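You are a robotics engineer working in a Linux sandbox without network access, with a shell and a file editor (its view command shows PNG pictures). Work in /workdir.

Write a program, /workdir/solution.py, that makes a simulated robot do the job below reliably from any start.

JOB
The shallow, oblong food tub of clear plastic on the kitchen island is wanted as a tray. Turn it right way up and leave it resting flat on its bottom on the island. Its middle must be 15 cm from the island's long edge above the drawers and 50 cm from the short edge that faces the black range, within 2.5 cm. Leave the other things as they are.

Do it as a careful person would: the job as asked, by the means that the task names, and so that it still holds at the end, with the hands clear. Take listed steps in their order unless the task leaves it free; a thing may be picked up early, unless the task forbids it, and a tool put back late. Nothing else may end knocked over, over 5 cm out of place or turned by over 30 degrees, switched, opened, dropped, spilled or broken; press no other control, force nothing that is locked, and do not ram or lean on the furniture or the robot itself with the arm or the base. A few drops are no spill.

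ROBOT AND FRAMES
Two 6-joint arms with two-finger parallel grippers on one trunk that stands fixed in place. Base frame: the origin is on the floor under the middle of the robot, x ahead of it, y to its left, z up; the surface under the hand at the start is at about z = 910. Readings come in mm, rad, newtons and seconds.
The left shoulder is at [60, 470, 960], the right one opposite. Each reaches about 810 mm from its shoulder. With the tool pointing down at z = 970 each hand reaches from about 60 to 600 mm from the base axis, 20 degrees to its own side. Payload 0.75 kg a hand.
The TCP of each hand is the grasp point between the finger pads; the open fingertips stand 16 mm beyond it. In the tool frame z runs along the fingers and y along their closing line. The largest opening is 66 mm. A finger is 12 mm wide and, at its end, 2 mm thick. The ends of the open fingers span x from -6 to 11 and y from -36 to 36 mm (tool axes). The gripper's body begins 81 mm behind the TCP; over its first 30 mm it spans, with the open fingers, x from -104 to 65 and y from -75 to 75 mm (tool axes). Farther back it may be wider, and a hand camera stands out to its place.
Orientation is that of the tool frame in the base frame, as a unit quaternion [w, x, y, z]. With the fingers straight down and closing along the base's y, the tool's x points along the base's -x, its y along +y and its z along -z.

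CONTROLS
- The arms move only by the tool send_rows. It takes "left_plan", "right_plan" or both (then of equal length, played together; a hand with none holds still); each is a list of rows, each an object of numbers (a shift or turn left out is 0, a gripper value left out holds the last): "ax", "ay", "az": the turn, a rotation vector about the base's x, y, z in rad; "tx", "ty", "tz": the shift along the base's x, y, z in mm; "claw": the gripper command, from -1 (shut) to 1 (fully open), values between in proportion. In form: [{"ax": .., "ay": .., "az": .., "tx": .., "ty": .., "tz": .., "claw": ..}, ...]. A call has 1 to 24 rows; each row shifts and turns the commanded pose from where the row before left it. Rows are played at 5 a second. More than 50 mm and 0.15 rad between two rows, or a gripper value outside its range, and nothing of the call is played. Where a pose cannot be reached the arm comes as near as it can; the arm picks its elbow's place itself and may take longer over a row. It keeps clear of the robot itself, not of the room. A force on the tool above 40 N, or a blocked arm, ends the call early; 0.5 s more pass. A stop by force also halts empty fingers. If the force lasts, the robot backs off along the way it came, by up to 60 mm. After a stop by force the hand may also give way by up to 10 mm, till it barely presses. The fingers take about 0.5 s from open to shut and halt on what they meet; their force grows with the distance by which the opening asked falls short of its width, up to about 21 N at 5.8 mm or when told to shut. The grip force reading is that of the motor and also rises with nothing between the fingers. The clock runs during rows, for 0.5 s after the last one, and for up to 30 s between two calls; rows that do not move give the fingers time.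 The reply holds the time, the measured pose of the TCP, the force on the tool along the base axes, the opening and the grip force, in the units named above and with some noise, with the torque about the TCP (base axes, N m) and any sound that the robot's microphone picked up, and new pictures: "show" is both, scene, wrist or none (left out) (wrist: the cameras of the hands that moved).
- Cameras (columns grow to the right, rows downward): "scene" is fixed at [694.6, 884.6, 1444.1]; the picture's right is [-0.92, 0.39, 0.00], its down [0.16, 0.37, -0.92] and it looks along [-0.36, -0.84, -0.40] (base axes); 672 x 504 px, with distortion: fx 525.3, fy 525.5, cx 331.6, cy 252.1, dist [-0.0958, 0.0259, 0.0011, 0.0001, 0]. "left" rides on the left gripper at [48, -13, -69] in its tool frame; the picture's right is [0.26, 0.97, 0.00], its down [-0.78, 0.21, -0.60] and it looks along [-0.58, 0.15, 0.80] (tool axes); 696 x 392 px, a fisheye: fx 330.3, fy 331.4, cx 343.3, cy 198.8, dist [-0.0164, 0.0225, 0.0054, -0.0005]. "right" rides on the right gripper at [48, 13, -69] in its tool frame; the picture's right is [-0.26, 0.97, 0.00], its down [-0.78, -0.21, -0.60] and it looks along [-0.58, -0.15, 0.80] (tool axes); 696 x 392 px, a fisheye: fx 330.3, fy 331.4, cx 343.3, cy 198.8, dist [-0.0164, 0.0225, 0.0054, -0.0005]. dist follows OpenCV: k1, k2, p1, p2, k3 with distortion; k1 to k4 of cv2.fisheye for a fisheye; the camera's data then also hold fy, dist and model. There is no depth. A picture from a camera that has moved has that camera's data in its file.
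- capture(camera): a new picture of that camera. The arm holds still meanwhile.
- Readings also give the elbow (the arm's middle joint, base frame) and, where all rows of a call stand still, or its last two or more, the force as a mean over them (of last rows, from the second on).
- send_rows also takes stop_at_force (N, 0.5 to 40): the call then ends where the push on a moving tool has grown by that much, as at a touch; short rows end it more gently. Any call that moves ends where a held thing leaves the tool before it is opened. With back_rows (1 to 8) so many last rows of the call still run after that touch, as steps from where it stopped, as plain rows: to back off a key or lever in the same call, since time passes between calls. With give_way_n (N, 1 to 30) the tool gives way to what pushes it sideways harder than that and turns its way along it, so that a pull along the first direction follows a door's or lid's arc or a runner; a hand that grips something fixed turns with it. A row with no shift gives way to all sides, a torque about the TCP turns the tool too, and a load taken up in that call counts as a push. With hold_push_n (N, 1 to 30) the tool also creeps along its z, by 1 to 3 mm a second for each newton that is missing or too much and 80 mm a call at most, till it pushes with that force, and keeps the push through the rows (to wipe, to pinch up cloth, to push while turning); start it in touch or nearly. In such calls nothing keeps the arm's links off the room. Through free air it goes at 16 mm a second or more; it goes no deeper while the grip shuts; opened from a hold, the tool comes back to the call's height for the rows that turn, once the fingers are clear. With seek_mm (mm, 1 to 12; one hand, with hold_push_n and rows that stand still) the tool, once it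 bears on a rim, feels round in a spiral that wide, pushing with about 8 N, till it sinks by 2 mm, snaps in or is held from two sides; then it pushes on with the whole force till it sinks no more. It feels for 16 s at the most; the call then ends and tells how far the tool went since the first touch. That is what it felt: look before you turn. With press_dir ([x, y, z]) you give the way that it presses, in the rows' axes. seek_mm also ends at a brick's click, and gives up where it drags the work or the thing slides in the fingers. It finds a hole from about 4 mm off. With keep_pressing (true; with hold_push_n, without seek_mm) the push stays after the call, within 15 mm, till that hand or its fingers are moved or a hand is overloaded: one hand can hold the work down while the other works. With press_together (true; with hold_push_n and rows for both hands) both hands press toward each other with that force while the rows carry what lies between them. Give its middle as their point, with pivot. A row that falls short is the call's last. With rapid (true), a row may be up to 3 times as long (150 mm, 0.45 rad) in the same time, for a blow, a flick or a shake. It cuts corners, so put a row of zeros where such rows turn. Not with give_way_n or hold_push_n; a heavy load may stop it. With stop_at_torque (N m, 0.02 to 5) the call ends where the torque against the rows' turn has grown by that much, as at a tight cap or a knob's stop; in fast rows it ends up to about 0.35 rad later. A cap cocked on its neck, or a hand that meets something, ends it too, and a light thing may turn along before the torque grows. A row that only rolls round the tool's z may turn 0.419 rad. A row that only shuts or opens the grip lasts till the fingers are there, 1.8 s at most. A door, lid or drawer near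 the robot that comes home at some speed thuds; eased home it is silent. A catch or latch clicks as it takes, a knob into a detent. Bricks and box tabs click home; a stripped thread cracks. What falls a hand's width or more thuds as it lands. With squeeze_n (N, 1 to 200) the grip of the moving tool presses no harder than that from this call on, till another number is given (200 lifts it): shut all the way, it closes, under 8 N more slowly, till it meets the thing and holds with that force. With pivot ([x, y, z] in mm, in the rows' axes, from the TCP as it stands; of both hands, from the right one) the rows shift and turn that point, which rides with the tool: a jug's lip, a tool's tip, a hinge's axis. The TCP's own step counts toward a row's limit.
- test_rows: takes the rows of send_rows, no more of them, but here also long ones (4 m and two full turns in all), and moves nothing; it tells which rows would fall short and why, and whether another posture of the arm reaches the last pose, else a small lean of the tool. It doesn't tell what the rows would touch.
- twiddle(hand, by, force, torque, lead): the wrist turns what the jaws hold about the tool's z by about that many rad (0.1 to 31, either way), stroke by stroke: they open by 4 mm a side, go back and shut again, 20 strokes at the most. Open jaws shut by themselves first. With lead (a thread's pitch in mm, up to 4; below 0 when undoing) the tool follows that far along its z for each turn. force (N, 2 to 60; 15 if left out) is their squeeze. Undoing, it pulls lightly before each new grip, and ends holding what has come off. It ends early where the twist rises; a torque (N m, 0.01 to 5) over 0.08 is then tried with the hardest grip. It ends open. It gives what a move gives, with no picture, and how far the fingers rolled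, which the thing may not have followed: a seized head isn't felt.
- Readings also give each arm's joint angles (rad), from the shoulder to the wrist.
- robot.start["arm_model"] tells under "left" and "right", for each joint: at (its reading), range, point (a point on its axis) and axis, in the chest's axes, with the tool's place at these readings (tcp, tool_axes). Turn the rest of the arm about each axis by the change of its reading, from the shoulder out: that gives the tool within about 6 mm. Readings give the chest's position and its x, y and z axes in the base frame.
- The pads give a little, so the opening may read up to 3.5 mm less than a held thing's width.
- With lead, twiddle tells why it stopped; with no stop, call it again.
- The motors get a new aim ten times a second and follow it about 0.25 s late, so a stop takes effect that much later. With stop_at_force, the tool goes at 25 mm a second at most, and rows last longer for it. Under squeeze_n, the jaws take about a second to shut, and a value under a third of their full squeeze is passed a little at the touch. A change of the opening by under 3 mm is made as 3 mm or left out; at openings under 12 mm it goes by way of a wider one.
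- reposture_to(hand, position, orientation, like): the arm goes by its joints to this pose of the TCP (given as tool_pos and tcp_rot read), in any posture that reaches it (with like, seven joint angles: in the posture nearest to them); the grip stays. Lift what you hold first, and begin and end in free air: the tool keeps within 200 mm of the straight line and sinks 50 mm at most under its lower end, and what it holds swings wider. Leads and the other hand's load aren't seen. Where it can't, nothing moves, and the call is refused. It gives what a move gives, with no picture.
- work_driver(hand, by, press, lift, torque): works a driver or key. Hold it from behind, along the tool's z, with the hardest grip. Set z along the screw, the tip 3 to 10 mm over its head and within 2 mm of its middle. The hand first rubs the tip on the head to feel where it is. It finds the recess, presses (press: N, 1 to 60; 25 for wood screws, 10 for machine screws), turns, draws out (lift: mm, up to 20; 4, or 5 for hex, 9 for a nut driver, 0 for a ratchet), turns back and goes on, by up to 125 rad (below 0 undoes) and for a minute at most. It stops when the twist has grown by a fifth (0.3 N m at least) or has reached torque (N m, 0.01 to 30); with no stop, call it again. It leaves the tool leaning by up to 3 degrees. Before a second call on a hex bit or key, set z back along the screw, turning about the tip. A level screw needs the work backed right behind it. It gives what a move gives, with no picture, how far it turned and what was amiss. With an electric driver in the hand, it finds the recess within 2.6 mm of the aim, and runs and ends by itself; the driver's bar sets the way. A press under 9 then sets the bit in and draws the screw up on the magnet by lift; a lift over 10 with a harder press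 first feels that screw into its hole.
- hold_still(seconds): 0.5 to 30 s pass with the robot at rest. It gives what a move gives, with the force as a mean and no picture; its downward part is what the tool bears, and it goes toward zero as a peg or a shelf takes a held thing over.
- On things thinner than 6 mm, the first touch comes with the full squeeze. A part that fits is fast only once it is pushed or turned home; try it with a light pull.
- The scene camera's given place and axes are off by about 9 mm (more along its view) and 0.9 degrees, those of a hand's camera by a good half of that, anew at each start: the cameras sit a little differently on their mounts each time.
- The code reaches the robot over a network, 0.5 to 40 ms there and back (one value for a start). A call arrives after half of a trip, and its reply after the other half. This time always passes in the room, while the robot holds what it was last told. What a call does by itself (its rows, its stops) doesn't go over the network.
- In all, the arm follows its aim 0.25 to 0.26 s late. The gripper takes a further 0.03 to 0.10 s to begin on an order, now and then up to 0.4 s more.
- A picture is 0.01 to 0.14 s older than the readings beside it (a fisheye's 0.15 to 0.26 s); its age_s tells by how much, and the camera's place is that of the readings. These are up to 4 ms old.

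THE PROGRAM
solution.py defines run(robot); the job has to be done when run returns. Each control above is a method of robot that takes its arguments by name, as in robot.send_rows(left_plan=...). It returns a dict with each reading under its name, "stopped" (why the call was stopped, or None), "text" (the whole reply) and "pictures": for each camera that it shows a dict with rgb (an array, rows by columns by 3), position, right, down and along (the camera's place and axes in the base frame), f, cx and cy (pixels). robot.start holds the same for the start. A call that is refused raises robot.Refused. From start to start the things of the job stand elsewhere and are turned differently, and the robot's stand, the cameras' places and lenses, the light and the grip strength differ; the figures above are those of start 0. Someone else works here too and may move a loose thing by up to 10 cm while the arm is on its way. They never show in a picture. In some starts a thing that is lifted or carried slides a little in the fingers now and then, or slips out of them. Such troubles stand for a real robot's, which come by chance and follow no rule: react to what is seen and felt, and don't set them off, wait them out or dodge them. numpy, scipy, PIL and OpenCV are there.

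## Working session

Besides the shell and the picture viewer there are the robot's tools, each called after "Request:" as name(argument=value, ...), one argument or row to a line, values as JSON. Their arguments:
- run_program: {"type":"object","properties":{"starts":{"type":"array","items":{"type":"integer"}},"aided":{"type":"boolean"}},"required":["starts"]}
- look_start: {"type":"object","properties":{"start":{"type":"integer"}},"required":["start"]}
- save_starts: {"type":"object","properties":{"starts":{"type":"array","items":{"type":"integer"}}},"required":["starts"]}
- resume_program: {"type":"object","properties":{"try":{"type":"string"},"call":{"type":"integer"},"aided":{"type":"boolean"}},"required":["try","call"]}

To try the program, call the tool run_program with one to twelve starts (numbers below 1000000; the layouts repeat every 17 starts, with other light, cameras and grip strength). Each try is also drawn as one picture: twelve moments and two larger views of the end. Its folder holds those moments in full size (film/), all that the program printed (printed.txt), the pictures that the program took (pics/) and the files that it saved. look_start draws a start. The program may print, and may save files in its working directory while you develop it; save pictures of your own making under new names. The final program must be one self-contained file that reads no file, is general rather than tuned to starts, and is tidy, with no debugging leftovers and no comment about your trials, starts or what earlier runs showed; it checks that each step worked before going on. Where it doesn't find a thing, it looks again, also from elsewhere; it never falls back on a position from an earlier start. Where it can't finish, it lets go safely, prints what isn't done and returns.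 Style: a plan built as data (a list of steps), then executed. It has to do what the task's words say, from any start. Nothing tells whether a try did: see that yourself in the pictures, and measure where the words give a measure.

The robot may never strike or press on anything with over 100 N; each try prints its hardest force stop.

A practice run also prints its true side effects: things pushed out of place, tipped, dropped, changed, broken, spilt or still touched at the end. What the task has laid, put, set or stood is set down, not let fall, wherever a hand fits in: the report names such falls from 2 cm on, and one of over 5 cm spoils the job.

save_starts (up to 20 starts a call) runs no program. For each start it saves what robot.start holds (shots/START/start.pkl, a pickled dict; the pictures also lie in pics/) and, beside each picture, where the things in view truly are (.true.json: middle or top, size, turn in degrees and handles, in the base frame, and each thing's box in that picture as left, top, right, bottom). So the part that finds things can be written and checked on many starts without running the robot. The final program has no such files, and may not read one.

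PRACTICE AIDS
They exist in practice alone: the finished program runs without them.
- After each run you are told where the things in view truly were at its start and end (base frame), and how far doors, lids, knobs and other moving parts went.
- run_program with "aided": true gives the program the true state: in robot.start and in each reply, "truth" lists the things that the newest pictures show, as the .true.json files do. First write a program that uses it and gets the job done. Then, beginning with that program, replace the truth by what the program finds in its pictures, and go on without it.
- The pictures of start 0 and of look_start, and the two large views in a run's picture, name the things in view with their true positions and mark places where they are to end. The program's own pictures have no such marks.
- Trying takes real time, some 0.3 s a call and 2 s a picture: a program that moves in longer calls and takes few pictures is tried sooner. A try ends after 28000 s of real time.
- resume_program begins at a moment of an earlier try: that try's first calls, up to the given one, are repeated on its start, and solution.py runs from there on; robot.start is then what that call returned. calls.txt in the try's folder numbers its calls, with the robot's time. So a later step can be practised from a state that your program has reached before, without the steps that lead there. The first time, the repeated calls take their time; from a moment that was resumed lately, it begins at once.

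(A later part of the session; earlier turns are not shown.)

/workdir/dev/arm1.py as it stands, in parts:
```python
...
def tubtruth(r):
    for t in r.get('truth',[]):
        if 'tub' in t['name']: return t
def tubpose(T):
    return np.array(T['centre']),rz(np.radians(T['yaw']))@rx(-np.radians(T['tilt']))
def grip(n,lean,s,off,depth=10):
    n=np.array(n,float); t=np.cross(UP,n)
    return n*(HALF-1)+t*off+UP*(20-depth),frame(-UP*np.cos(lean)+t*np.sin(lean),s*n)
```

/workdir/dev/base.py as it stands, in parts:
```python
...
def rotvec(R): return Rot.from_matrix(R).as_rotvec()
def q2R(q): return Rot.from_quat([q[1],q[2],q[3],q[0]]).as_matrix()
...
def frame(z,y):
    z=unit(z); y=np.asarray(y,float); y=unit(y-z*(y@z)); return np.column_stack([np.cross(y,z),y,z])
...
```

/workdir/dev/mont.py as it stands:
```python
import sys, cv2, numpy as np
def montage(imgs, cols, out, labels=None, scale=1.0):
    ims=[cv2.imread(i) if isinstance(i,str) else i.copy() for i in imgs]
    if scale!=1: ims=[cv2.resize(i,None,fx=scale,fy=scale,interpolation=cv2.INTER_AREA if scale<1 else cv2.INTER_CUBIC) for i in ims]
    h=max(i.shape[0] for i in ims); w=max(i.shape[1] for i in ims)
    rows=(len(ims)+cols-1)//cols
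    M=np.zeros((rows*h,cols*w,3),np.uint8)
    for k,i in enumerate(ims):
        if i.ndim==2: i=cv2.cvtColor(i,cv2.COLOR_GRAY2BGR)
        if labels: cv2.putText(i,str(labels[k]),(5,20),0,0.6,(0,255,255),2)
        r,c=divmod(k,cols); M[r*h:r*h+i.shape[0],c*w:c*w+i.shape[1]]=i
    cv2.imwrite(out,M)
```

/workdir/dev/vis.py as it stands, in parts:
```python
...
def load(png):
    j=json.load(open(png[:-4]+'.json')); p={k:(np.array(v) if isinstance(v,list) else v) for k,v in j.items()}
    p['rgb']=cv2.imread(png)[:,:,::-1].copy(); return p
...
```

View /workdir/dev/m.png

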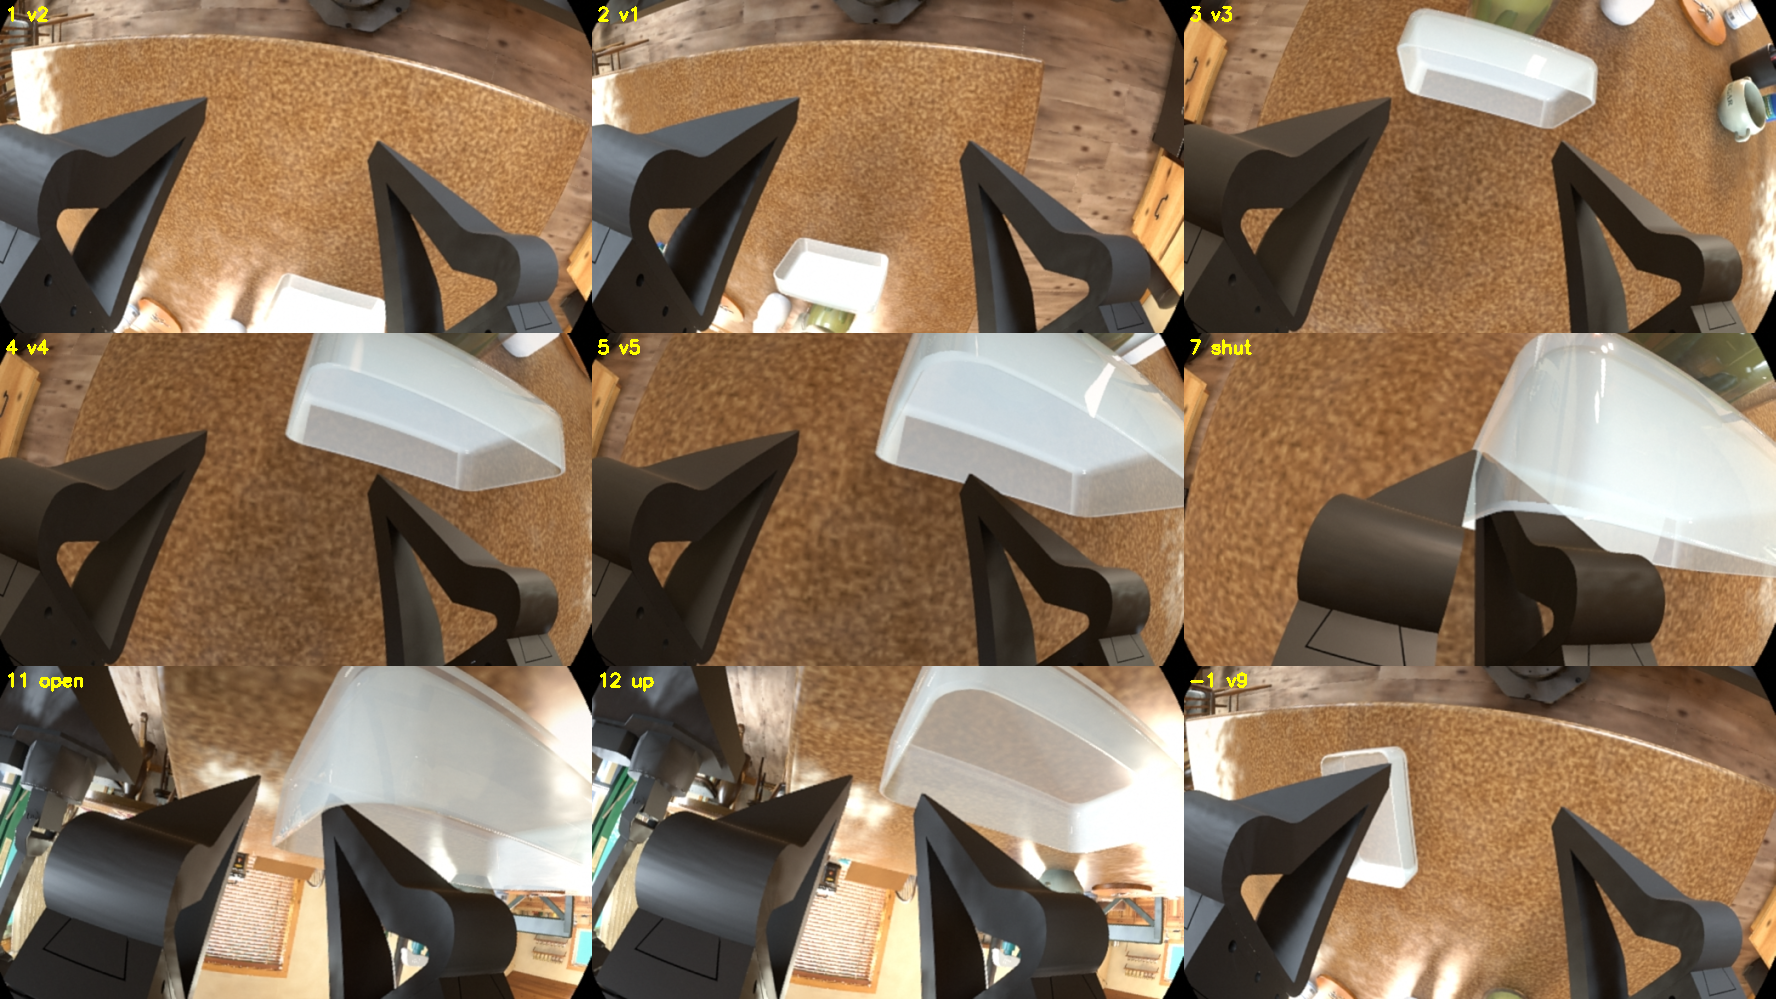

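Request:
run_program(
  starts=[1,2,3,4,5,6,8,9,10,11,12,14],
  aided=true,
)

```text
start 1: the program ran to its end; ended at 42 s after 19 calls; force stops 0; side effects: none; picture: runs/006_start1/film.png
truly, at the start (base frame, mm): clear food tub middle [617.0, 200.0, 965.0], turned 89.0 degrees; island far edge top [395.0, -140.0, 910.0], turned 90.0 degrees
truly, at the end (base frame, mm): clear food tub middle [412.0, -21.0, 930.0], turned -169.0 degrees; island far edge top [395.0, -140.0, 910.0], turned 90.0 degrees; canning jar middle [700.0, 200.0, 990.0], turned 90.0 degrees
truly, parts that move: shampoo pump bottle pump slides from 0 (shut) to 13 (open) mm: -0 at the start, -0 to -0 on the way, -0 at the end

start 2: the program ran to its end; ended at 42 s after 19 calls; force stops 0; side effects: none; picture: runs/006_start2/film.png
truly, at the start (base frame, mm): clear food tub middle [617.0, 200.0, 965.0], turned 89.0 degrees; island far edge top [395.0, -140.0, 910.0], turned 90.0 degrees
truly, at the end (base frame, mm): clear food tub middle [407.0, -24.0, 930.0], turned -175.0 degrees; island far edge top [395.0, -140.0, 910.0], turned 90.0 degrees; canning jar middle [700.0, 200.0, 990.0], turned 90.0 degrees
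truly, parts that move: shampoo pump bottle pump slides from 0 (shut) to 13 (open) mm: -0 at the start, -0 to -0 on the way, -0 at the end

start 3: the program ran to its end; ended at 43 s after 19 calls; force stops 0; side effects: none; picture: runs/006_start3/film.png
truly, at the start (base frame, mm): clear food tub middle [617.0, 200.0, 965.0], turned 89.0 degrees; island far edge top [395.0, -140.0, 910.0], turned 90.0 degrees
truly, at the end (base frame, mm): clear food tub middle [412.0, -20.0, 930.0], turned -170.0 degrees; island far edge top [395.0, -140.0, 910.0], turned 90.0 degrees; canning jar middle [700.0, 200.0, 990.0], turned 90.0 degrees
truly, parts that move: shampoo pump bottle pump slides from 0 (shut) to 13 (open) mm: -0 at the start, -0 to -0 on the way, -0 at the end

start 4: the program ran to its end; ended at 42 s after 19 calls; force stops 0; side effects: none; picture: runs/006_start4/film.png
truly, at the start (base frame, mm): clear food tub middle [617.0, 200.0, 965.0], turned 89.0 degrees; island far edge top [395.0, -140.0, 910.0], turned 90.0 degrees; spray bottle middle [707.0, -466.0, 1015.0], turned -170.0 degrees; sugar bowl middle [632.0, -300.0, 944.0], turned 165.0 degrees; third spray bottle trigger middle [737.0, -461.0, 1076.0], turned to -0.0 degrees (shut 0.0, open 20.0)
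truly, at the end (base frame, mm): clear food tub middle [407.0, -30.0, 930.0], turned -167.0 degrees; island far edge top [395.0, -140.0, 910.0], turned 90.0 degrees; canning jar middle [700.0, 200.0, 990.0], turned 90.0 degrees; spray bottle middle [707.0, -466.0, 1015.0], turned -170.0 degrees; sugar bowl middle [632.0, -300.0, 944.0], turned 165.0 degrees; third spray bottle trigger middle [737.0, -461.0, 1076.0], turned to -0.0 degrees (shut 0.0, open 20.0)
truly, parts that move: third spray bottle trigger turns from 0 (shut) to 20 (open) degrees: -0 at the start, -0 to -0 on the way, -0 at the end; shampoo pump bottle pump slides from 0 (shut) to 13 (open) mm: -0 at the start, -0 to -0 on the way, -0 at the end

start 5: the program ran to its end; ended at 43 s after 19 calls; force stops 0; side effects: none; picture: runs/006_start5/film.png
truly, at the start (base frame, mm): clear food tub middle [617.0, 150.0, 965.0], turned 89.0 degrees; island far edge top [395.0, -190.0, 910.0], turned 90.0 degrees
truly, at the end (base frame, mm): clear food tub middle [413.0, -72.0, 930.0], turned 178.0 degrees; island far edge top [395.0, -190.0, 910.0], turned 90.0 degrees; canning jar middle [700.0, 150.0, 990.0], turned 90.0 degrees; island right cabinet drawer middle [562.0, 125.0, 749.0], slid to 0.0 (shut 0.0, open 490.0)
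truly, parts that move: island right cabinet drawer slides from 0 (shut) to 490 (open) mm: 0 at the start, 0 to 0 on the way, 0 at the end; shampoo pump bottle pump slides from 0 (shut) to 13 (open) mm: -0 at the start, -0 to -0 on the way, -0 at the end

start 6: the program ran to its end; ended at 43 s after 19 calls; force stops 0; side effects: none; picture: runs/006_start6/film.png
truly, at the start (base frame, mm): clear food tub middle [667.0, 200.0, 965.0], turned 89.0 degrees; island far edge top [445.0, -140.0, 910.0], turned 90.0 degrees
truly, at the end (base frame, mm): clear food tub middle [457.0, -31.0, 930.0], turned -171.0 degrees; island far edge top [445.0, -140.0, 910.0], turned 90.0 degrees; canning jar middle [750.0, 200.0, 990.0], turned 90.0 degrees
truly, parts that move: island right cabinet drawer slides from 0 (shut) to 490 (open) mm: 0 at the start, 0 to 0 on the way, 0 at the end; shampoo pump bottle pump slides from 0 (shut) to 13 (open) mm: -0 at the start, -0 to -0 on the way, -0 at the end

start 8: the program ran to its end; ended at 42 s after 19 calls; force stops 0; side effects: none; picture: runs/006_start8/film.png
truly, at the start (base frame, mm): clear food tub middle [617.0, 200.0, 965.0], turned 89.0 degrees; island far edge top [395.0, -140.0, 910.0], turned 90.0 degrees
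truly, at the end (base frame, mm): clear food tub middle [412.0, -24.0, 930.0], turned -165.0 degrees; island far edge top [395.0, -140.0, 910.0], turned 90.0 degrees; canning jar middle [700.0, 200.0, 990.0], turned 90.0 degrees
truly, parts that move: island right cabinet drawer slides from 0 (shut) to 490 (open) mm: 0 at the start, 0 to 0 on the way, 0 at the end; shampoo pump bottle pump slides from 0 (shut) to 13 (open) mm: -0 at the start, -0 to -0 on the way, -0 at the end

start 9: the program ran to its end; ended at 43 s after 19 calls; force stops 0; side effects: none; picture: runs/006_start9/film.png
truly, at the start (base frame, mm): clear food tub middle [617.0, 250.0, 965.0], turned 89.0 degrees; island far edge top [395.0, -90.0, 910.0], turned 90.0 degrees
truly, at the end (base frame, mm): clear food tub middle [408.0, 26.0, 930.0], turned -172.0 degrees; island far edge top [395.0, -90.0, 910.0], turned 90.0 degrees; canning jar middle [700.0, 250.0, 990.0], turned 90.0 degrees
truly, parts that move: island right cabinet drawer slides from 0 (shut) to 490 (open) mm: 0 at the start, 0 to 0 on the way, 0 at the end; shampoo pump bottle pump slides from 0 (shut) to 13 (open) mm: -0 at the start, -0 to -0 on the way, -0 at the end

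start 10: the program ran to its end; ended at 42 s after 19 calls; force stops 0; side effects: none; picture: runs/006_start10/film.png
truly, at the start (base frame, mm): clear food tub middle [617.0, 150.0, 965.0], turned 89.0 degrees; island far edge top [395.0, -190.0, 910.0], turned 90.0 degrees
truly, at the end (base frame, mm): clear food tub middle [411.0, -64.0, 930.0], turned 179.0 degrees; island far edge top [395.0, -190.0, 910.0], turned 90.0 degrees; canning jar middle [700.0, 150.0, 990.0], turned 90.0 degrees
truly, parts that move: island right cabinet drawer slides from 0 (shut) to 490 (open) mm: 0 at the start, 0 to 0 on the way, 0 at the end; shampoo pump bottle pump slides from 0 (shut) to 13 (open) mm: -0 at the start, -0 to -0 on the way, -0 at the end

start 11: the program ran to its end; ended at 42 s after 19 calls; force stops 0; side effects: none; picture: runs/006_start11/film.png
truly, at the start (base frame, mm): clear food tub middle [617.0, 200.0, 965.0], turned 89.0 degrees; island far edge top [395.0, -140.0, 910.0], turned 90.0 degrees; sugar bowl middle [654.0, -300.0, 944.0], turned 165.0 degrees; spray bottle middle [729.0, -466.0, 1015.0], turned -170.0 degrees
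truly, at the end (base frame, mm): clear food tub middle [408.0, -28.0, 930.0], turned -174.0 degrees; island far edge top [395.0, -140.0, 910.0], turned 90.0 degrees; canning jar middle [700.0, 200.0, 990.0], turned 90.0 degrees; island right cabinet drawer middle [562.0, 175.0, 749.0], slid to 0.0 (shut 0.0, open 490.0); sugar bowl middle [654.0, -300.0, 944.0], turned 165.0 degrees; spray bottle middle [729.0, -466.0, 1015.0], turned -170.0 degrees
truly, parts that move: island right cabinet drawer slides from 0 (shut) to 490 (open) mm: 0 at the start, 0 to 0 on the way, 0 at the end; shampoo pump bottle pump slides from 0 (shut) to 13 (open) mm: -0 at the start, -0 to -0 on the way, -0 at the end

start 12: the program ran to its end; ended at 43 s after 19 calls; force stops 0; side effects: none; picture: runs/006_start12/film.png
truly, at the start (base frame, mm): clear food tub middle [617.0, 200.0, 965.0], turned 89.0 degrees; island far edge top [395.0, -140.0, 910.0], turned 90.0 degrees
truly, at the end (base frame, mm): clear food tub middle [412.0, -14.0, 930.0], turned -171.0 degrees; island far edge top [395.0, -140.0, 910.0], turned 90.0 degrees; canning jar middle [700.0, 200.0, 990.0], turned 90.0 degrees; island right cabinet drawer middle [562.0, 175.0, 749.0], slid to 0.0 (shut 0.0, open 490.0)
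truly, parts that move: island right cabinet drawer slides from 0 (shut) to 490 (open) mm: 0 at the start, 0 to 0 on the way, 0 at the end; shampoo pump bottle pump slides from 0 (shut) to 13 (open) mm: -0 at the start, -0 to -0 on the way, -0 at the end

start 14: the program ran to its end; ended at 42 s after 19 calls; force stops 0; side effects: none; picture: runs/006_start14/film.png
truly, at the start (base frame, mm): clear food tub middle [617.0, 200.0, 965.0], turned 89.0 degrees; island far edge top [395.0, -140.0, 910.0], turned 90.0 degrees
truly, at the end (base frame, mm): clear food tub middle [406.0, -21.0, 930.0], turned -167.0 degrees; island far edge top [395.0, -140.0, 910.0], turned 90.0 degrees; canning jar middle [700.0, 200.0, 990.0], turned 90.0 degrees
truly, parts that move: shampoo pump bottle pump slides from 0 (shut) to 13 (open) mm: -0 at the start, -0 to -0 on the way, -0 at the end
```

```bash
cd /workdir/dev && cat > slide.py <<'E'
import sys,pickle,glob
exec(open('base.py').read()); exec(open('arm1.py').read())
for d in sorted(glob.glob(f'../runs/{sys.argv[1]}_start*')):
    out=[]
    for t,r in pickle.load(open(d+'/log.pkl','rb')):
        T=tubtruth(r)
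        if not T: continue
        if t=='start': c0=np.array(T['centre'])
        if t in('v2','v1','v3','v4','v5','in') and np.abs(np.array(T['centre'])-c0).max()>1.5: out.append(f"MOVED {t} {T['centre']} {T['yaw']} {T['tilt']}"); c0=np.array(T['centre'])
        if r['stopped']: out.append('STOP '+t+r['stopped'][:70])
        if t in('shut','lift','turn1','turn2'):
            c,Rt=tubpose(T); R=q2R(r['left_tcp_rot']); p=np.array(r['left_tool_pos'])
            out.append(f"{(Rt.T@(p-c)).round().astype(int)}{np.degrees(rotvec(Rt.T@R@grip([1,0,0],np.radians(45),-1,0)[1].T)).round().astype(int)}")
    print(d[8:],' '.join(out))
E
python3 slide.py 006
```

```text
006_start1 [82  3 14][ 1  0 -1] [83  2 14][ 1  0 -1] [84 -1 14][-2 -1 -1] [87  1 14][ 2 -1 -1]
006_start10 [74  1 13][1 2 0] [74  0 12][ 1  3 -1] [79  8 15][ 1 -1 -1] [86 10 15][ 5 -1  0]
006_start11 [81  0 15][ 0 -3  0] [82 -7 13][ 1 -2 -1] [81  1 18][ 1 -4  2] [83  1 21][ 2 -1  5]
006_start12 [73  2 13][1 1 0] [73  1 12][ 1  1 -1] [79 10 13][ 1 -2  0] [88 12 14][ 5 -1  1]
006_start14 [85  6 13][1 2 0] [86  4 13][ 1  2 -1] [84 -4 15][ 0  1 -4] [81 -3 18][ 2 -1 -3]
006_start2 [75  1 11][ 0 -1  0] [75 -4 11][ 0  0 -1] [79  6 18][-4 -3  2] [85  7 18][ 2 -1  4]
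006_start3 [78  2 12][1 1 0] [78  1 12][ 1  1 -1] [82  2 12][-1 -2 -1] [87  5 11][2 0 0]
006_start4 [89  4 13][0 1 0] [89  2 13][ 1  2 -1] [ 86 -10  14][-1  0 -4] [80 -9 15][ 3 -1 -3]
006_start5 [74  2 14][1 0 0] [74  0 13][ 1  0 -1] [80  6 12][-4 -2  1] [87  7 10][ 3 -1  2]
006_start6 [86  1 12][0 0 0] [85 -1 14][ 0 -1 -1] [84 -5 14][ 1 -2 -1] [81 -3 14][ 0 -1  1]
006_start8 [83  7 13][1 2 0] [84  7 12][ 1  2 -1] [85 -7 11][-6  1 -4] [84 -7 17][ 7  0 -4]
006_start9 [80  0 11][0 0 0] [80 -3 12][ 0  0 -1] [81  3 15][ 2 -2  0] [84  6 14][ 2 -1  2]
```

Request:
run_program(
  starts=[15,16,101,202,303,404,505,606,707,808,909,1010],
  aided=true,
)

```text
start 15: the program ran to its end; ended at 43 s after 19 calls; force stops 0; side effects: none; picture: runs/007_start15/film.png
truly, at the start (base frame, mm): clear food tub middle [617.0, 150.0, 965.0], turned 89.0 degrees; island far edge top [395.0, -190.0, 910.0], turned 90.0 degrees
truly, at the end (base frame, mm): clear food tub middle [406.0, -84.0, 930.0], turned 179.0 degrees; island far edge top [395.0, -190.0, 910.0], turned 90.0 degrees; canning jar middle [700.0, 150.0, 990.0], turned 90.0 degrees; island right cabinet drawer middle [562.0, 125.0, 749.0], slid to 0.0 (shut 0.0, open 490.0)
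truly, parts that move: island right cabinet drawer slides from 0 (shut) to 490 (open) mm: 0 at the start, 0 to 0 on the way, 0 at the end; shampoo pump bottle pump slides from 0 (shut) to 13 (open) mm: -0 at the start, -0 to -0 on the way, -0 at the end

start 16: the program ran to its end; ended at 43 s after 19 calls; force stops 0; side effects: none; picture: runs/007_start16/film.png
truly, at the start (base frame, mm): clear food tub middle [617.0, 200.0, 965.0], turned 89.0 degrees; island far edge top [395.0, -140.0, 910.0], turned 90.0 degrees; spray bottle middle [672.0, -466.0, 1015.0], turned -170.0 degrees; sugar bowl middle [597.0, -300.0, 944.0], turned 165.0 degrees; third spray bottle trigger middle [702.0, -461.0, 1076.0], turned to -0.0 degrees (shut 0.0, open 20.0); pen middle [684.0, -388.0, 984.0], turned 90.0 degrees
truly, at the end (base frame, mm): clear food tub middle [411.0, -19.0, 930.0], turned -170.0 degrees; island far edge top [395.0, -140.0, 910.0], turned 90.0 degrees; canning jar middle [700.0, 200.0, 990.0], turned 90.0 degrees; spray bottle middle [672.0, -466.0, 1015.0], turned -170.0 degrees; sugar bowl middle [597.0, -300.0, 944.0], turned 165.0 degrees; third spray bottle trigger middle [702.0, -461.0, 1076.0], turned to -0.0 degrees (shut 0.0, open 20.0); pen middle [684.0, -388.0, 984.0], turned 90.0 degrees; island right cabinet drawer middle [562.0, 175.0, 749.0], slid to 0.0 (shut 0.0, open 490.0)
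truly, parts that move: third spray bottle trigger turns from 0 (shut) to 20 (open) degrees: -0 at the start, -0 to -0 on the way, -0 at the end; shampoo pump bottle pump slides from 0 (shut) to 13 (open) mm: -0 at the start, -0 to -0 on the way, -0 at the end; island right cabinet drawer slides from 0 (shut) to 490 (open) mm: 0 at the start, 0 to 0 on the way, 0 at the end

start 101: the program ran to its end; ended at 43 s after 19 calls; force stops 0; side effects: none; picture: runs/007_start101/film.png
truly, at the start (base frame, mm): clear food tub middle [617.0, 200.0, 965.0], turned 89.0 degrees; island far edge top [395.0, -140.0, 910.0], turned 90.0 degrees; spray bottle middle [672.0, -466.0, 1015.0], turned -170.0 degrees; sugar bowl middle [597.0, -300.0, 944.0], turned 165.0 degrees; third spray bottle trigger middle [702.0, -461.0, 1076.0], turned to -0.0 degrees (shut 0.0, open 20.0); pen middle [684.0, -388.0, 984.0], turned 90.0 degrees
truly, at the end (base frame, mm): clear food tub middle [411.0, -16.0, 930.0], turned -170.0 degrees; island far edge top [395.0, -140.0, 910.0], turned 90.0 degrees; canning jar middle [700.0, 200.0, 990.0], turned 90.0 degrees; spray bottle middle [672.0, -466.0, 1015.0], turned -170.0 degrees; sugar bowl middle [597.0, -300.0, 944.0], turned 165.0 degrees; third spray bottle trigger middle [702.0, -461.0, 1076.0], turned to -0.0 degrees (shut 0.0, open 20.0); pen middle [684.0, -388.0, 984.0], turned 90.0 degrees; island right cabinet drawer middle [562.0, 175.0, 749.0], slid to 0.0 (shut 0.0, open 490.0)
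truly, parts that move: third spray bottle trigger turns from 0 (shut) to 20 (open) degrees: -0 at the start, -0 to -0 on the way, -0 at the end; island right cabinet drawer slides from 0 (shut) to 490 (open) mm: 0 at the start, 0 to 0 on the way, 0 at the end; shampoo pump bottle pump slides from 0 (shut) to 13 (open) mm: -0 at the start, -0 to -0 on the way, -0 at the end

start 202: the program ran to its end; ended at 43 s after 19 calls; force stops 0; side effects: none; picture: runs/007_start202/film.png
truly, at the start (base frame, mm): clear food tub middle [617.0, 150.0, 965.0], turned 89.0 degrees; island far edge top [395.0, -190.0, 910.0], turned 90.0 degrees
truly, at the end (base frame, mm): clear food tub middle [406.0, -79.0, 930.0], turned 179.0 degrees; island far edge top [395.0, -190.0, 910.0], turned 90.0 degrees; canning jar middle [700.0, 150.0, 990.0], turned 90.0 degrees; island right cabinet drawer middle [562.0, 125.0, 749.0], slid to 0.0 (shut 0.0, open 490.0)
truly, parts that move: island right cabinet drawer slides from 0 (shut) to 490 (open) mm: 0 at the start, 0 to 0 on the way, 0 at the end; shampoo pump bottle pump slides from 0 (shut) to 13 (open) mm: -0 at the start, -0 to -0 on the way, -0 at the end

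start 303: the program ran to its end; ended at 43 s after 19 calls; force stops 0; side effects: none; picture: runs/007_start303/film.png
truly, at the start (base frame, mm): clear food tub middle [617.0, 200.0, 965.0], turned 89.0 degrees; island far edge top [395.0, -140.0, 910.0], turned 90.0 degrees
truly, at the end (base frame, mm): clear food tub middle [405.0, -20.0, 930.0], turned -167.0 degrees; island far edge top [395.0, -140.0, 910.0], turned 90.0 degrees; canning jar middle [700.0, 200.0, 990.0], turned 90.0 degrees
truly, parts that move: shampoo pump bottle pump slides from 0 (shut) to 13 (open) mm: -0 at the start, -0 to -0 on the way, -0 at the end

start 404: the program ran to its end; ended at 42 s after 19 calls; force stops 0; side effects: none; picture: runs/007_start404/film.png
truly, at the start (base frame, mm): clear food tub middle [667.0, 150.0, 965.0], turned 89.0 degrees; island far edge top [445.0, -190.0, 910.0], turned 90.0 degrees
truly, at the end (base frame, mm): clear food tub middle [457.0, -78.0, 930.0], turned -171.0 degrees; island far edge top [445.0, -190.0, 910.0], turned 90.0 degrees; canning jar middle [750.0, 150.0, 990.0], turned 90.0 degrees; island right cabinet drawer middle [612.0, 125.0, 749.0], slid to 0.0 (shut 0.0, open 490.0)
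truly, parts that move: island right cabinet drawer slides from 0 (shut) to 490 (open) mm: 0 at the start, 0 to 0 on the way, 0 at the end; shampoo pump bottle pump slides from 0 (shut) to 13 (open) mm: -0 at the start, -0 to -0 on the way, -0 at the end

start 505: the program ran to its end; ended at 43 s after 19 calls; force stops 0; side effects: none; picture: runs/007_start505/film.png
truly, at the start (base frame, mm): clear food tub middle [617.0, 200.0, 965.0], turned 89.0 degrees; island far edge top [395.0, -140.0, 910.0], turned 90.0 degrees
truly, at the end (base frame, mm): clear food tub middle [412.0, -16.0, 930.0], turned -171.0 degrees; island far edge top [395.0, -140.0, 910.0], turned 90.0 degrees; canning jar middle [700.0, 200.0, 990.0], turned 90.0 degrees; island right cabinet drawer middle [562.0, 175.0, 749.0], slid to 0.0 (shut 0.0, open 490.0)
truly, parts that move: island right cabinet drawer slides from 0 (shut) to 490 (open) mm: 0 at the start, 0 to 0 on the way, 0 at the end; shampoo pump bottle pump slides from 0 (shut) to 13 (open) mm: -0 at the start, -0 to -0 on the way, -0 at the end

start 606: the program ran to its end; ended at 42 s after 19 calls; force stops 0; side effects: none; picture: runs/007_start606/film.png
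truly, at the start (base frame, mm): clear food tub middle [617.0, 200.0, 965.0], turned 89.0 degrees; island far edge top [395.0, -140.0, 910.0], turned 90.0 degrees; sugar bowl middle [654.0, -300.0, 944.0], turned 165.0 degrees; spray bottle middle [729.0, -466.0, 1015.0], turned -170.0 degrees
truly, at the end (base frame, mm): clear food tub middle [407.0, -30.0, 930.0], turned -175.0 degrees; island far edge top [395.0, -140.0, 910.0], turned 90.0 degrees; canning jar middle [700.0, 200.0, 990.0], turned 90.0 degrees; island right cabinet drawer middle [562.0, 175.0, 749.0], slid to 0.0 (shut 0.0, open 490.0); sugar bowl middle [654.0, -300.0, 944.0], turned 165.0 degrees; spray bottle middle [729.0, -466.0, 1015.0], turned -170.0 degrees
truly, parts that move: island right cabinet drawer slides from 0 (shut) to 490 (open) mm: 0 at the start, 0 to 0 on the way, 0 at the end; shampoo pump bottle pump slides from 0 (shut) to 13 (open) mm: -0 at the start, -0 to -0 on the way, -0 at the end

start 707: the program ran to its end; ended at 42 s after 19 calls; force stops 0; side effects: none; picture: runs/007_start707/film.png
truly, at the start (base frame, mm): clear food tub middle [617.0, 150.0, 965.0], turned 89.0 degrees; island far edge top [395.0, -190.0, 910.0], turned 90.0 degrees
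truly, at the end (base frame, mm): clear food tub middle [410.0, -83.0, 930.0], turned 178.0 degrees; island far edge top [395.0, -190.0, 910.0], turned 90.0 degrees; canning jar middle [700.0, 150.0, 990.0], turned 90.0 degrees; island right cabinet drawer middle [562.0, 125.0, 749.0], slid to 0.0 (shut 0.0, open 490.0)
truly, parts that move: island right cabinet drawer slides from 0 (shut) to 490 (open) mm: 0 at the start, 0 to 0 on the way, 0 at the end; shampoo pump bottle pump slides from 0 (shut) to 13 (open) mm: -0 at the start, -0 to -0 on the way, -0 at the end

start 808: the program ran to its end; ended at 44 s after 19 calls; force stops 0; side effects: none; picture: runs/007_start808/film.png
truly, at the start (base frame, mm): clear food tub middle [617.0, 250.0, 965.0], turned 89.0 degrees; island far edge top [395.0, -90.0, 910.0], turned 90.0 degrees
truly, at the end (base frame, mm): clear food tub middle [409.0, 27.0, 930.0], turned -172.0 degrees; island far edge top [395.0, -90.0, 910.0], turned 90.0 degrees; canning jar middle [700.0, 250.0, 990.0], turned 90.0 degrees
truly, parts that move: island right cabinet drawer slides from 0 (shut) to 490 (open) mm: 0 at the start, 0 to 0 on the way, 0 at the end; shampoo pump bottle pump slides from 0 (shut) to 13 (open) mm: -0 at the start, -0 to -0 on the way, -0 at the end

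start 909: the program ran to its end; ended at 42 s after 19 calls; force stops 0; side effects: none; picture: runs/007_start909/film.png
truly, at the start (base frame, mm): clear food tub middle [617.0, 200.0, 965.0], turned 89.0 degrees; island far edge top [395.0, -140.0, 910.0], turned 90.0 degrees
truly, at the end (base frame, mm): clear food tub middle [412.0, -33.0, 930.0], turned -166.0 degrees; island far edge top [395.0, -140.0, 910.0], turned 90.0 degrees; canning jar middle [700.0, 200.0, 990.0], turned 90.0 degrees
truly, parts that move: island right cabinet drawer slides from 0 (shut) to 490 (open) mm: 0 at the start, 0 to 0 on the way, 0 at the end; shampoo pump bottle pump slides from 0 (shut) to 13 (open) mm: -0 at the start, -0 to -0 on the way, -0 at the end

start 1010: the program ran to its end; ended at 42 s after 19 calls; force stops 0; side effects: none; picture: runs/007_start1010/film.png
truly, at the start (base frame, mm): clear food tub middle [617.0, 250.0, 965.0], turned 89.0 degrees; island far edge top [395.0, -90.0, 910.0], turned 90.0 degrees
truly, at the end (base frame, mm): clear food tub middle [403.0, 20.0, 930.0], turned -172.0 degrees; island far edge top [395.0, -90.0, 910.0], turned 90.0 degrees; canning jar middle [700.0, 250.0, 990.0], turned 90.0 degrees
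truly, parts that move: shampoo pump bottle pump slides from 0 (shut) to 13 (open) mm: -0 at the start, -0 to -0 on the way, -0 at the end
```

```bash
cd /workdir/dev && python3 slide.py 007 | grep -c -E "MOVED|STOP"; cat > data.py <<'E'
import pickle,glob,os
import numpy as np
def runs(*pre):
    return [d for p in pre for d in sorted(glob.glob(f'/workdir/runs/{p}_start*'))]
def load(d):
    out={}
    for t,r in pickle.load(open(d+'/log.pkl','rb')):
        if 'left' in r.get('pictures',{}):
            while t in out: t+="'"
            out[t]=r
    return out
def name(d): return os.path.basename(d)
E
python3 - <<'E'
from data import *; import cv2
from mont import *
acc=[];crops=[]
for d in runs('005','006','007'):
    L=load(d); m=None
    for t in ('v1','v2','v3','v4'):
        im=cv2.GaussianBlur(L[t]['pictures']['left']['rgb'].astype(np.float32),(0,0),1)
        s=(im[...,0]-im[...,2])/(im.sum(2)+30)
        m=s if m is None else np.maximum(m,s)
    acc.append(m<0.12)
    crops.append(L['v1']['pictures']['left']['rgb'][:,:,::-1].copy())
A=(np.mean(acc,0)*255).astype(np.uint8)
montage([A,(np.max(acc,0)*255).astype(np.uint8)],2,'m.png')
montage(crops[:16],4,'m2.png',scale=0.62)
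E
```

```text
0
```

View /workdir/dev/m.png

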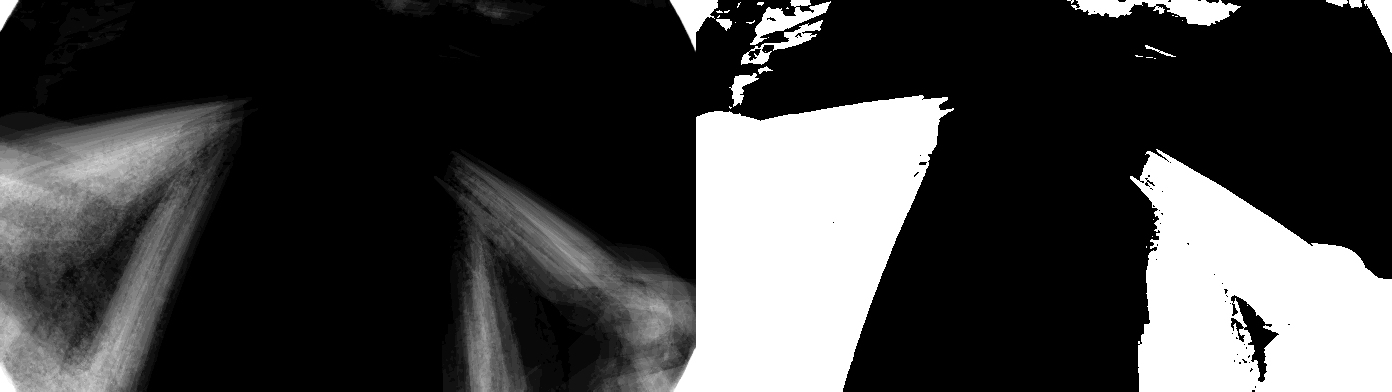

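View /workdir/dev/m2.png

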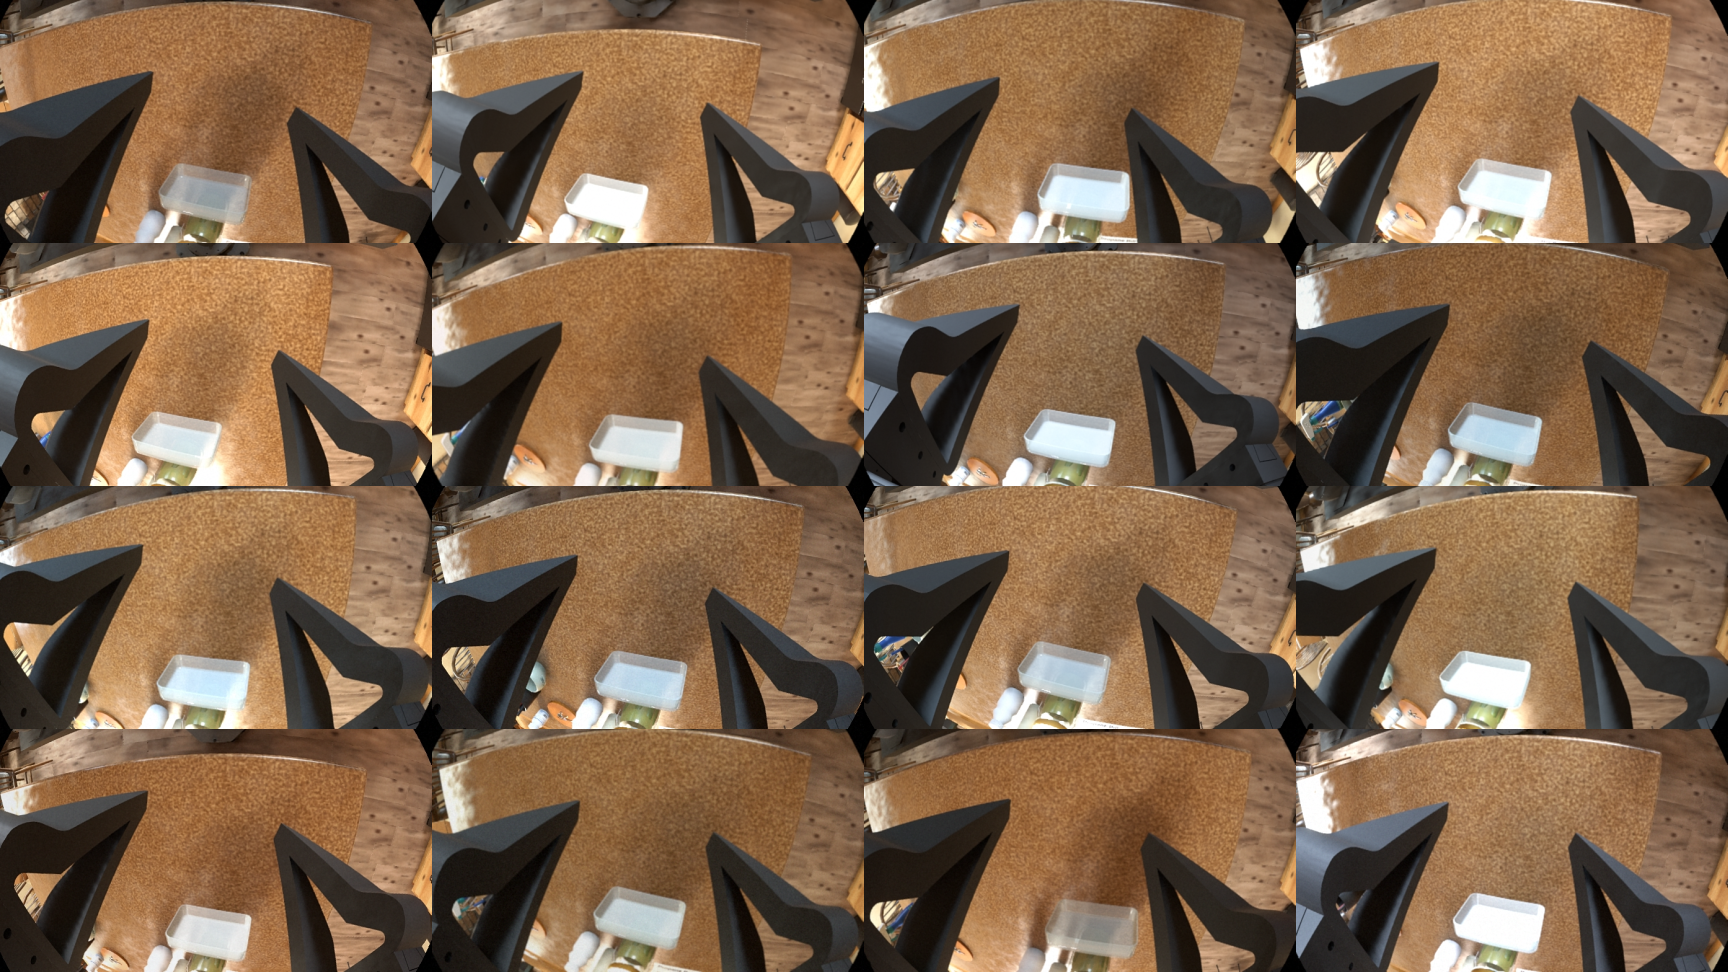

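```bash
cd /workdir/dev && cat > v_view.py <<'E'
class View:
    """One wrist picture with its lens, its pose and the measures taken from its pixels."""

    def __init__(self, reading, hand):
        picture = reading["pictures"][hand]
        self.hand = hand
        self.focal = np.array([picture["f"], picture["fy"]])
        self.centre = np.array([picture["cx"], picture["cy"]])
        self.dist = picture["dist"]
        axes = np.column_stack([picture["right"], picture["down"], picture["along"]])
        self.told = Pose(picture["position"], Rotation.from_matrix(axes).as_matrix())
        self.tool = tool_pose(reading, hand)
        self.pose = self.told
        rgb = picture["rgb"].astype(np.float32)
        self.size = np.array(rgb.shape[1::-1])
        self.light = np.log(blur(rgb.mean(2), 0.8) + 12)
        smooth = blur(rgb, 0.9) + 12
        self.pale = np.log(smooth[..., 2] / (0.5 * smooth[..., 0] + 0.5 * smooth[..., 1]))
        self.open = np.ones(rgb.shape[:2], np.float32)

    def _radius(self, angle):
        return angle * np.polyval([*self.dist[3::-1], 1], angle ** 2)

    def pixels(self, local):
        """Pixels of points given in the camera's own frame."""
        off = np.maximum(np.hypot(local[..., 0], local[..., 1]), 1e-9)
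        angle = np.minimum(np.arctan2(off, local[..., 2]), 1.6)
        return local[..., :2] * (self._radius(angle) / off)[..., None] * self.focal + self.centre

    def project(self, points):
        return self.pixels(self.pose.inverse().apply(points))

    def rays(self, pixels):
        """Unit rays, in the camera's own frame, through pixels."""
        flat = (pixels - self.centre) / self.focal
        radius = np.maximum(np.linalg.norm(flat, axis=-1, keepdims=True), 1e-9)
        table = np.linspace(0, 1.6, 1600)
        angle = np.interp(radius, self._radius(table), table)
        return np.concatenate([flat / radius * np.sin(angle), np.cos(angle)], -1)
E
cat > v_geo.py <<'E'
import itertools
from collections import namedtuple

import cv2
import numpy as np
from scipy.optimize import least_squares
from scipy.spatial.transform import Rotation

TOP = 910.0
HALF = np.array([85.0, 55.0, 20.0])
X, Y, UP = np.eye(3)


def unit(v):
    return v / np.maximum(np.linalg.norm(v, axis=-1, keepdims=True), 1e-9)


def turn(vector):
    return cv2.Rodrigues(np.asarray(vector, float))[0]


def turn_vector(matrix):
    return Rotation.from_matrix(matrix).as_rotvec()


class Pose:
    """A rigid placement: position p and axes R (as columns)."""

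    def __init__(self, p=(0, 0, 0), R=np.eye(3)):
        self.p, self.R = np.array(p, float), R

    def __matmul__(self, other):
        return Pose(self.apply(other.p), self.R @ other.R)

    def apply(self, points):
        return points @ self.R.T + self.p

    def inverse(self):
        return Pose(-self.p @ self.R, self.R.T)

    def moved(self, shift, spin=(0, 0, 0)):
        return Pose(self.p + shift, turn(spin) @ self.R)

    def to(self, other):
        """The shift and the turn that lead from this pose to the other."""
        return other.p - self.p, turn_vector(other.R @ self.R.T)


def tool_pose(reading, hand):
    w, x, y, z = reading[hand + "_tcp_rot"]
    return Pose(reading[hand + "_tool_pos"], Rotation.from_quat([x, y, z, w]).as_matrix())


def blur(image, sigma):
    return cv2.GaussianBlur(image, (0, 0), sigma)


def sample(image, pixels):
    """Values of an image at an array of pixels; zero outside of it."""
    flat = pixels.reshape(-1, 2).astype(np.float32)
    padded = np.resize(flat, (-(-len(flat) // 1000), 1000, 2))
    values = cv2.remap(image, padded, None, cv2.INTER_LINEAR)
    return values.ravel()[:len(flat)].reshape(pixels.shape[:-1])
E
python3 - <<'E'
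exec(open('v_geo.py').read()); exec(open('v_view.py').read())
from data import *; from mont import *
D=runs('005','006','007'); ims=[]
for d in D[:8]:
    L=load(d); v=View(L['v1'],'left')
    ims.append(np.hstack([cv2.resize(L['v1']['pictures']['left']['rgb'][80:200,150:270,::-1],None,fx=2,fy=2),cv2.resize(L['v1']['pictures']['left']['rgb'][140:260,430:550,::-1],None,fx=2,fy=2)]))
mount=v.tool.inverse()@v.told; print(mount.p,mount.R.T.round(3))
for uv,y in (((233,113),-33),((230,140),-33),((468,170),33),((455,197),33),((120,385),-33),((170,280),-33),((475,385),33),((60,150),-45),((600,255),45)):
    r=mount.R@v.rays(np.array(uv,float)); print(uv,(mount.p+r*(y-mount.p[1])/r[1]).round(1))
v=View(load(D[0])['v1'],'left')
montage(ims,4,'m.png')
montage([np.clip((v.pale+1)*200,0,255).astype(np.uint8),np.clip((v.light-2.5)*80,0,255).astype(np.uint8)],2,'m2.png')
E
```

```text
[ 48.11326552 -11.96749597 -69.68846907] [[ 0.256  0.967  0.   ]
 [-0.776  0.205 -0.596]
 [-0.576  0.152  0.803]]
(233, 113) [  9.8 -33.   12. ]
(230, 140) [  1.5 -33.   11.7]
(468, 170) [13.1 33.   4.7]
(455, 197) [ 4.  33.   4.1]
(120, 385) [ -2.7 -33.  -57.2]
(170, 280) [ -6.2 -33.  -33. ]
(475, 385) [-10.2  33.  -45.7]
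(60, 150) [ 24.7 -45.  -39.7]
(600, 255) [ 24.   45.  -36.6]
```

View /workdir/dev/m.png

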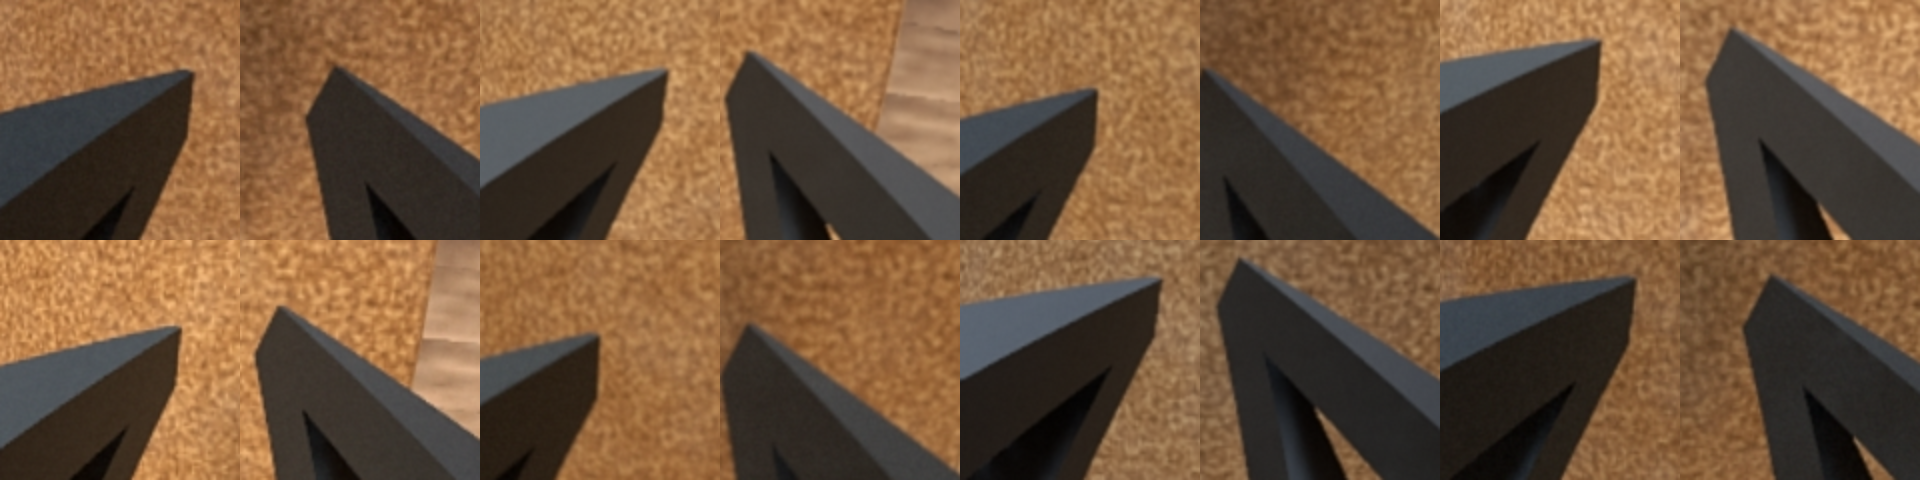

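View /workdir/dev/m2.png

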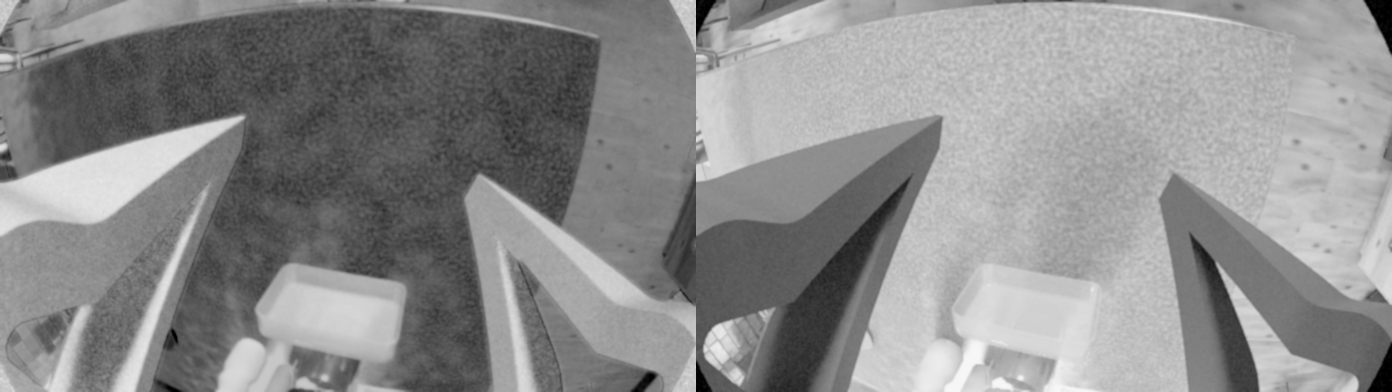

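```bash
cd /workdir/dev && cat > fing.py <<'E'
exec(open('v_geo.py').read()); exec(open('v_view.py').read())
from data import *
D=runs('005','006','007'); C=[]
for d in D:
    L=load(d); v=View(L['v3'],'left')
    red=np.max([blur(L[t]['pictures']['left']['rgb'].astype(np.float32),0.7)@np.array([1,0,-.7]) for t in('v2','v3','v4')],0)
    m=(red<0.55*np.median(red[150:300,280:420])).astype(np.uint8)
    n,lab=cv2.connectedComponents(cv2.morphologyEx(m,cv2.MORPH_OPEN,np.ones((2,2))))
    a=np.argwhere(lab==lab[220,130])[:,::-1]; b=np.argwhere(lab==lab[300,490])[:,::-1]
    a=a[(a[:,0]>150)&(a[:,1]<200)&(a[:,1]>85)]; b=b[(b[:,0]<540)&(b[:,1]<260)&(b[:,1]>135)]
    f=lambda P,w:P[np.argmax(P@np.array(w))]
    row=lambda P,y,fn:[fn(P[P[:,1]==y][:,0]),y]
    col=lambda P,x:[x,P[P[:,0]==x][:,1].min()]
    A=np.argwhere(lab==lab[220,130])[:,::-1]; B=np.argwhere(lab==lab[300,490])[:,::-1]
    try: c=[f(a,[1,-1]),f(a,[1,.3]),f(b,[-.1,-1]),f(b,[-1,-.17]),row(A,280,max),row(B,330,min),col(A[A[:,1]>90],140),col(B[B[:,1]>140],560)]
    except Exception: continue
    C.append(np.array(c,float)); 
C=np.array(C); print(len(C)); print(np.median(C,0),C.std(0).round(1))
mount=v.tool.inverse()@v.told
mount.p=np.array([48,-13,-69.])
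med=np.median(C,0); C=C[np.abs(C-med).max((1,2))<35]; print(len(C))
def res(x):
    x1,x2,y0,z0=x[:4]; T=np.array([[x1,-y0,z0],[x2,-y0,z0],[x1,y0,z0],[x2,y0,z0]]); out=[(y0-33)*30]
    for c,t in zip(C,x[4:].reshape(-1,6)):
        out+=list((v.pixels(mount.moved(t[:3],t[3:]).inverse().apply(T))-c[:4]).ravel()/1.5)+list(t[:3]/3)+list(t[3:]/0.006)
    return np.array(out)
s=least_squares(res,np.r_[10,0,33,14,np.zeros(6*len(C))],loss='soft_l1'); print(s.x[:4].round(1),np.sqrt(np.mean(s.fun**2)))
t=s.x[4:].reshape(-1,6); print(t[:,:3].mean(0).round(1),t[:,:3].std(0).round(1))
E
python3 fing.py
```

```text
27
[[236. 113.]
 [234. 143.]
 [452. 165.]
 [440. 188.]
 [167. 280.]
 [463. 330.]
 [140. 129.]
 [560. 233.]] [[ 88.3  10.9]
 [ 88.5  14. ]
 [143.2  12.7]
 [139.4  18.7]
 [100.9   0. ]
 [134.6   0. ]
 [  0.   15. ]
 [  0.   33.8]]
20
[ 9.8  0.5 33.  15.1] 0.6255675763499636
[0.4 0.2 0.3] [3.4 2.  4.4]
```

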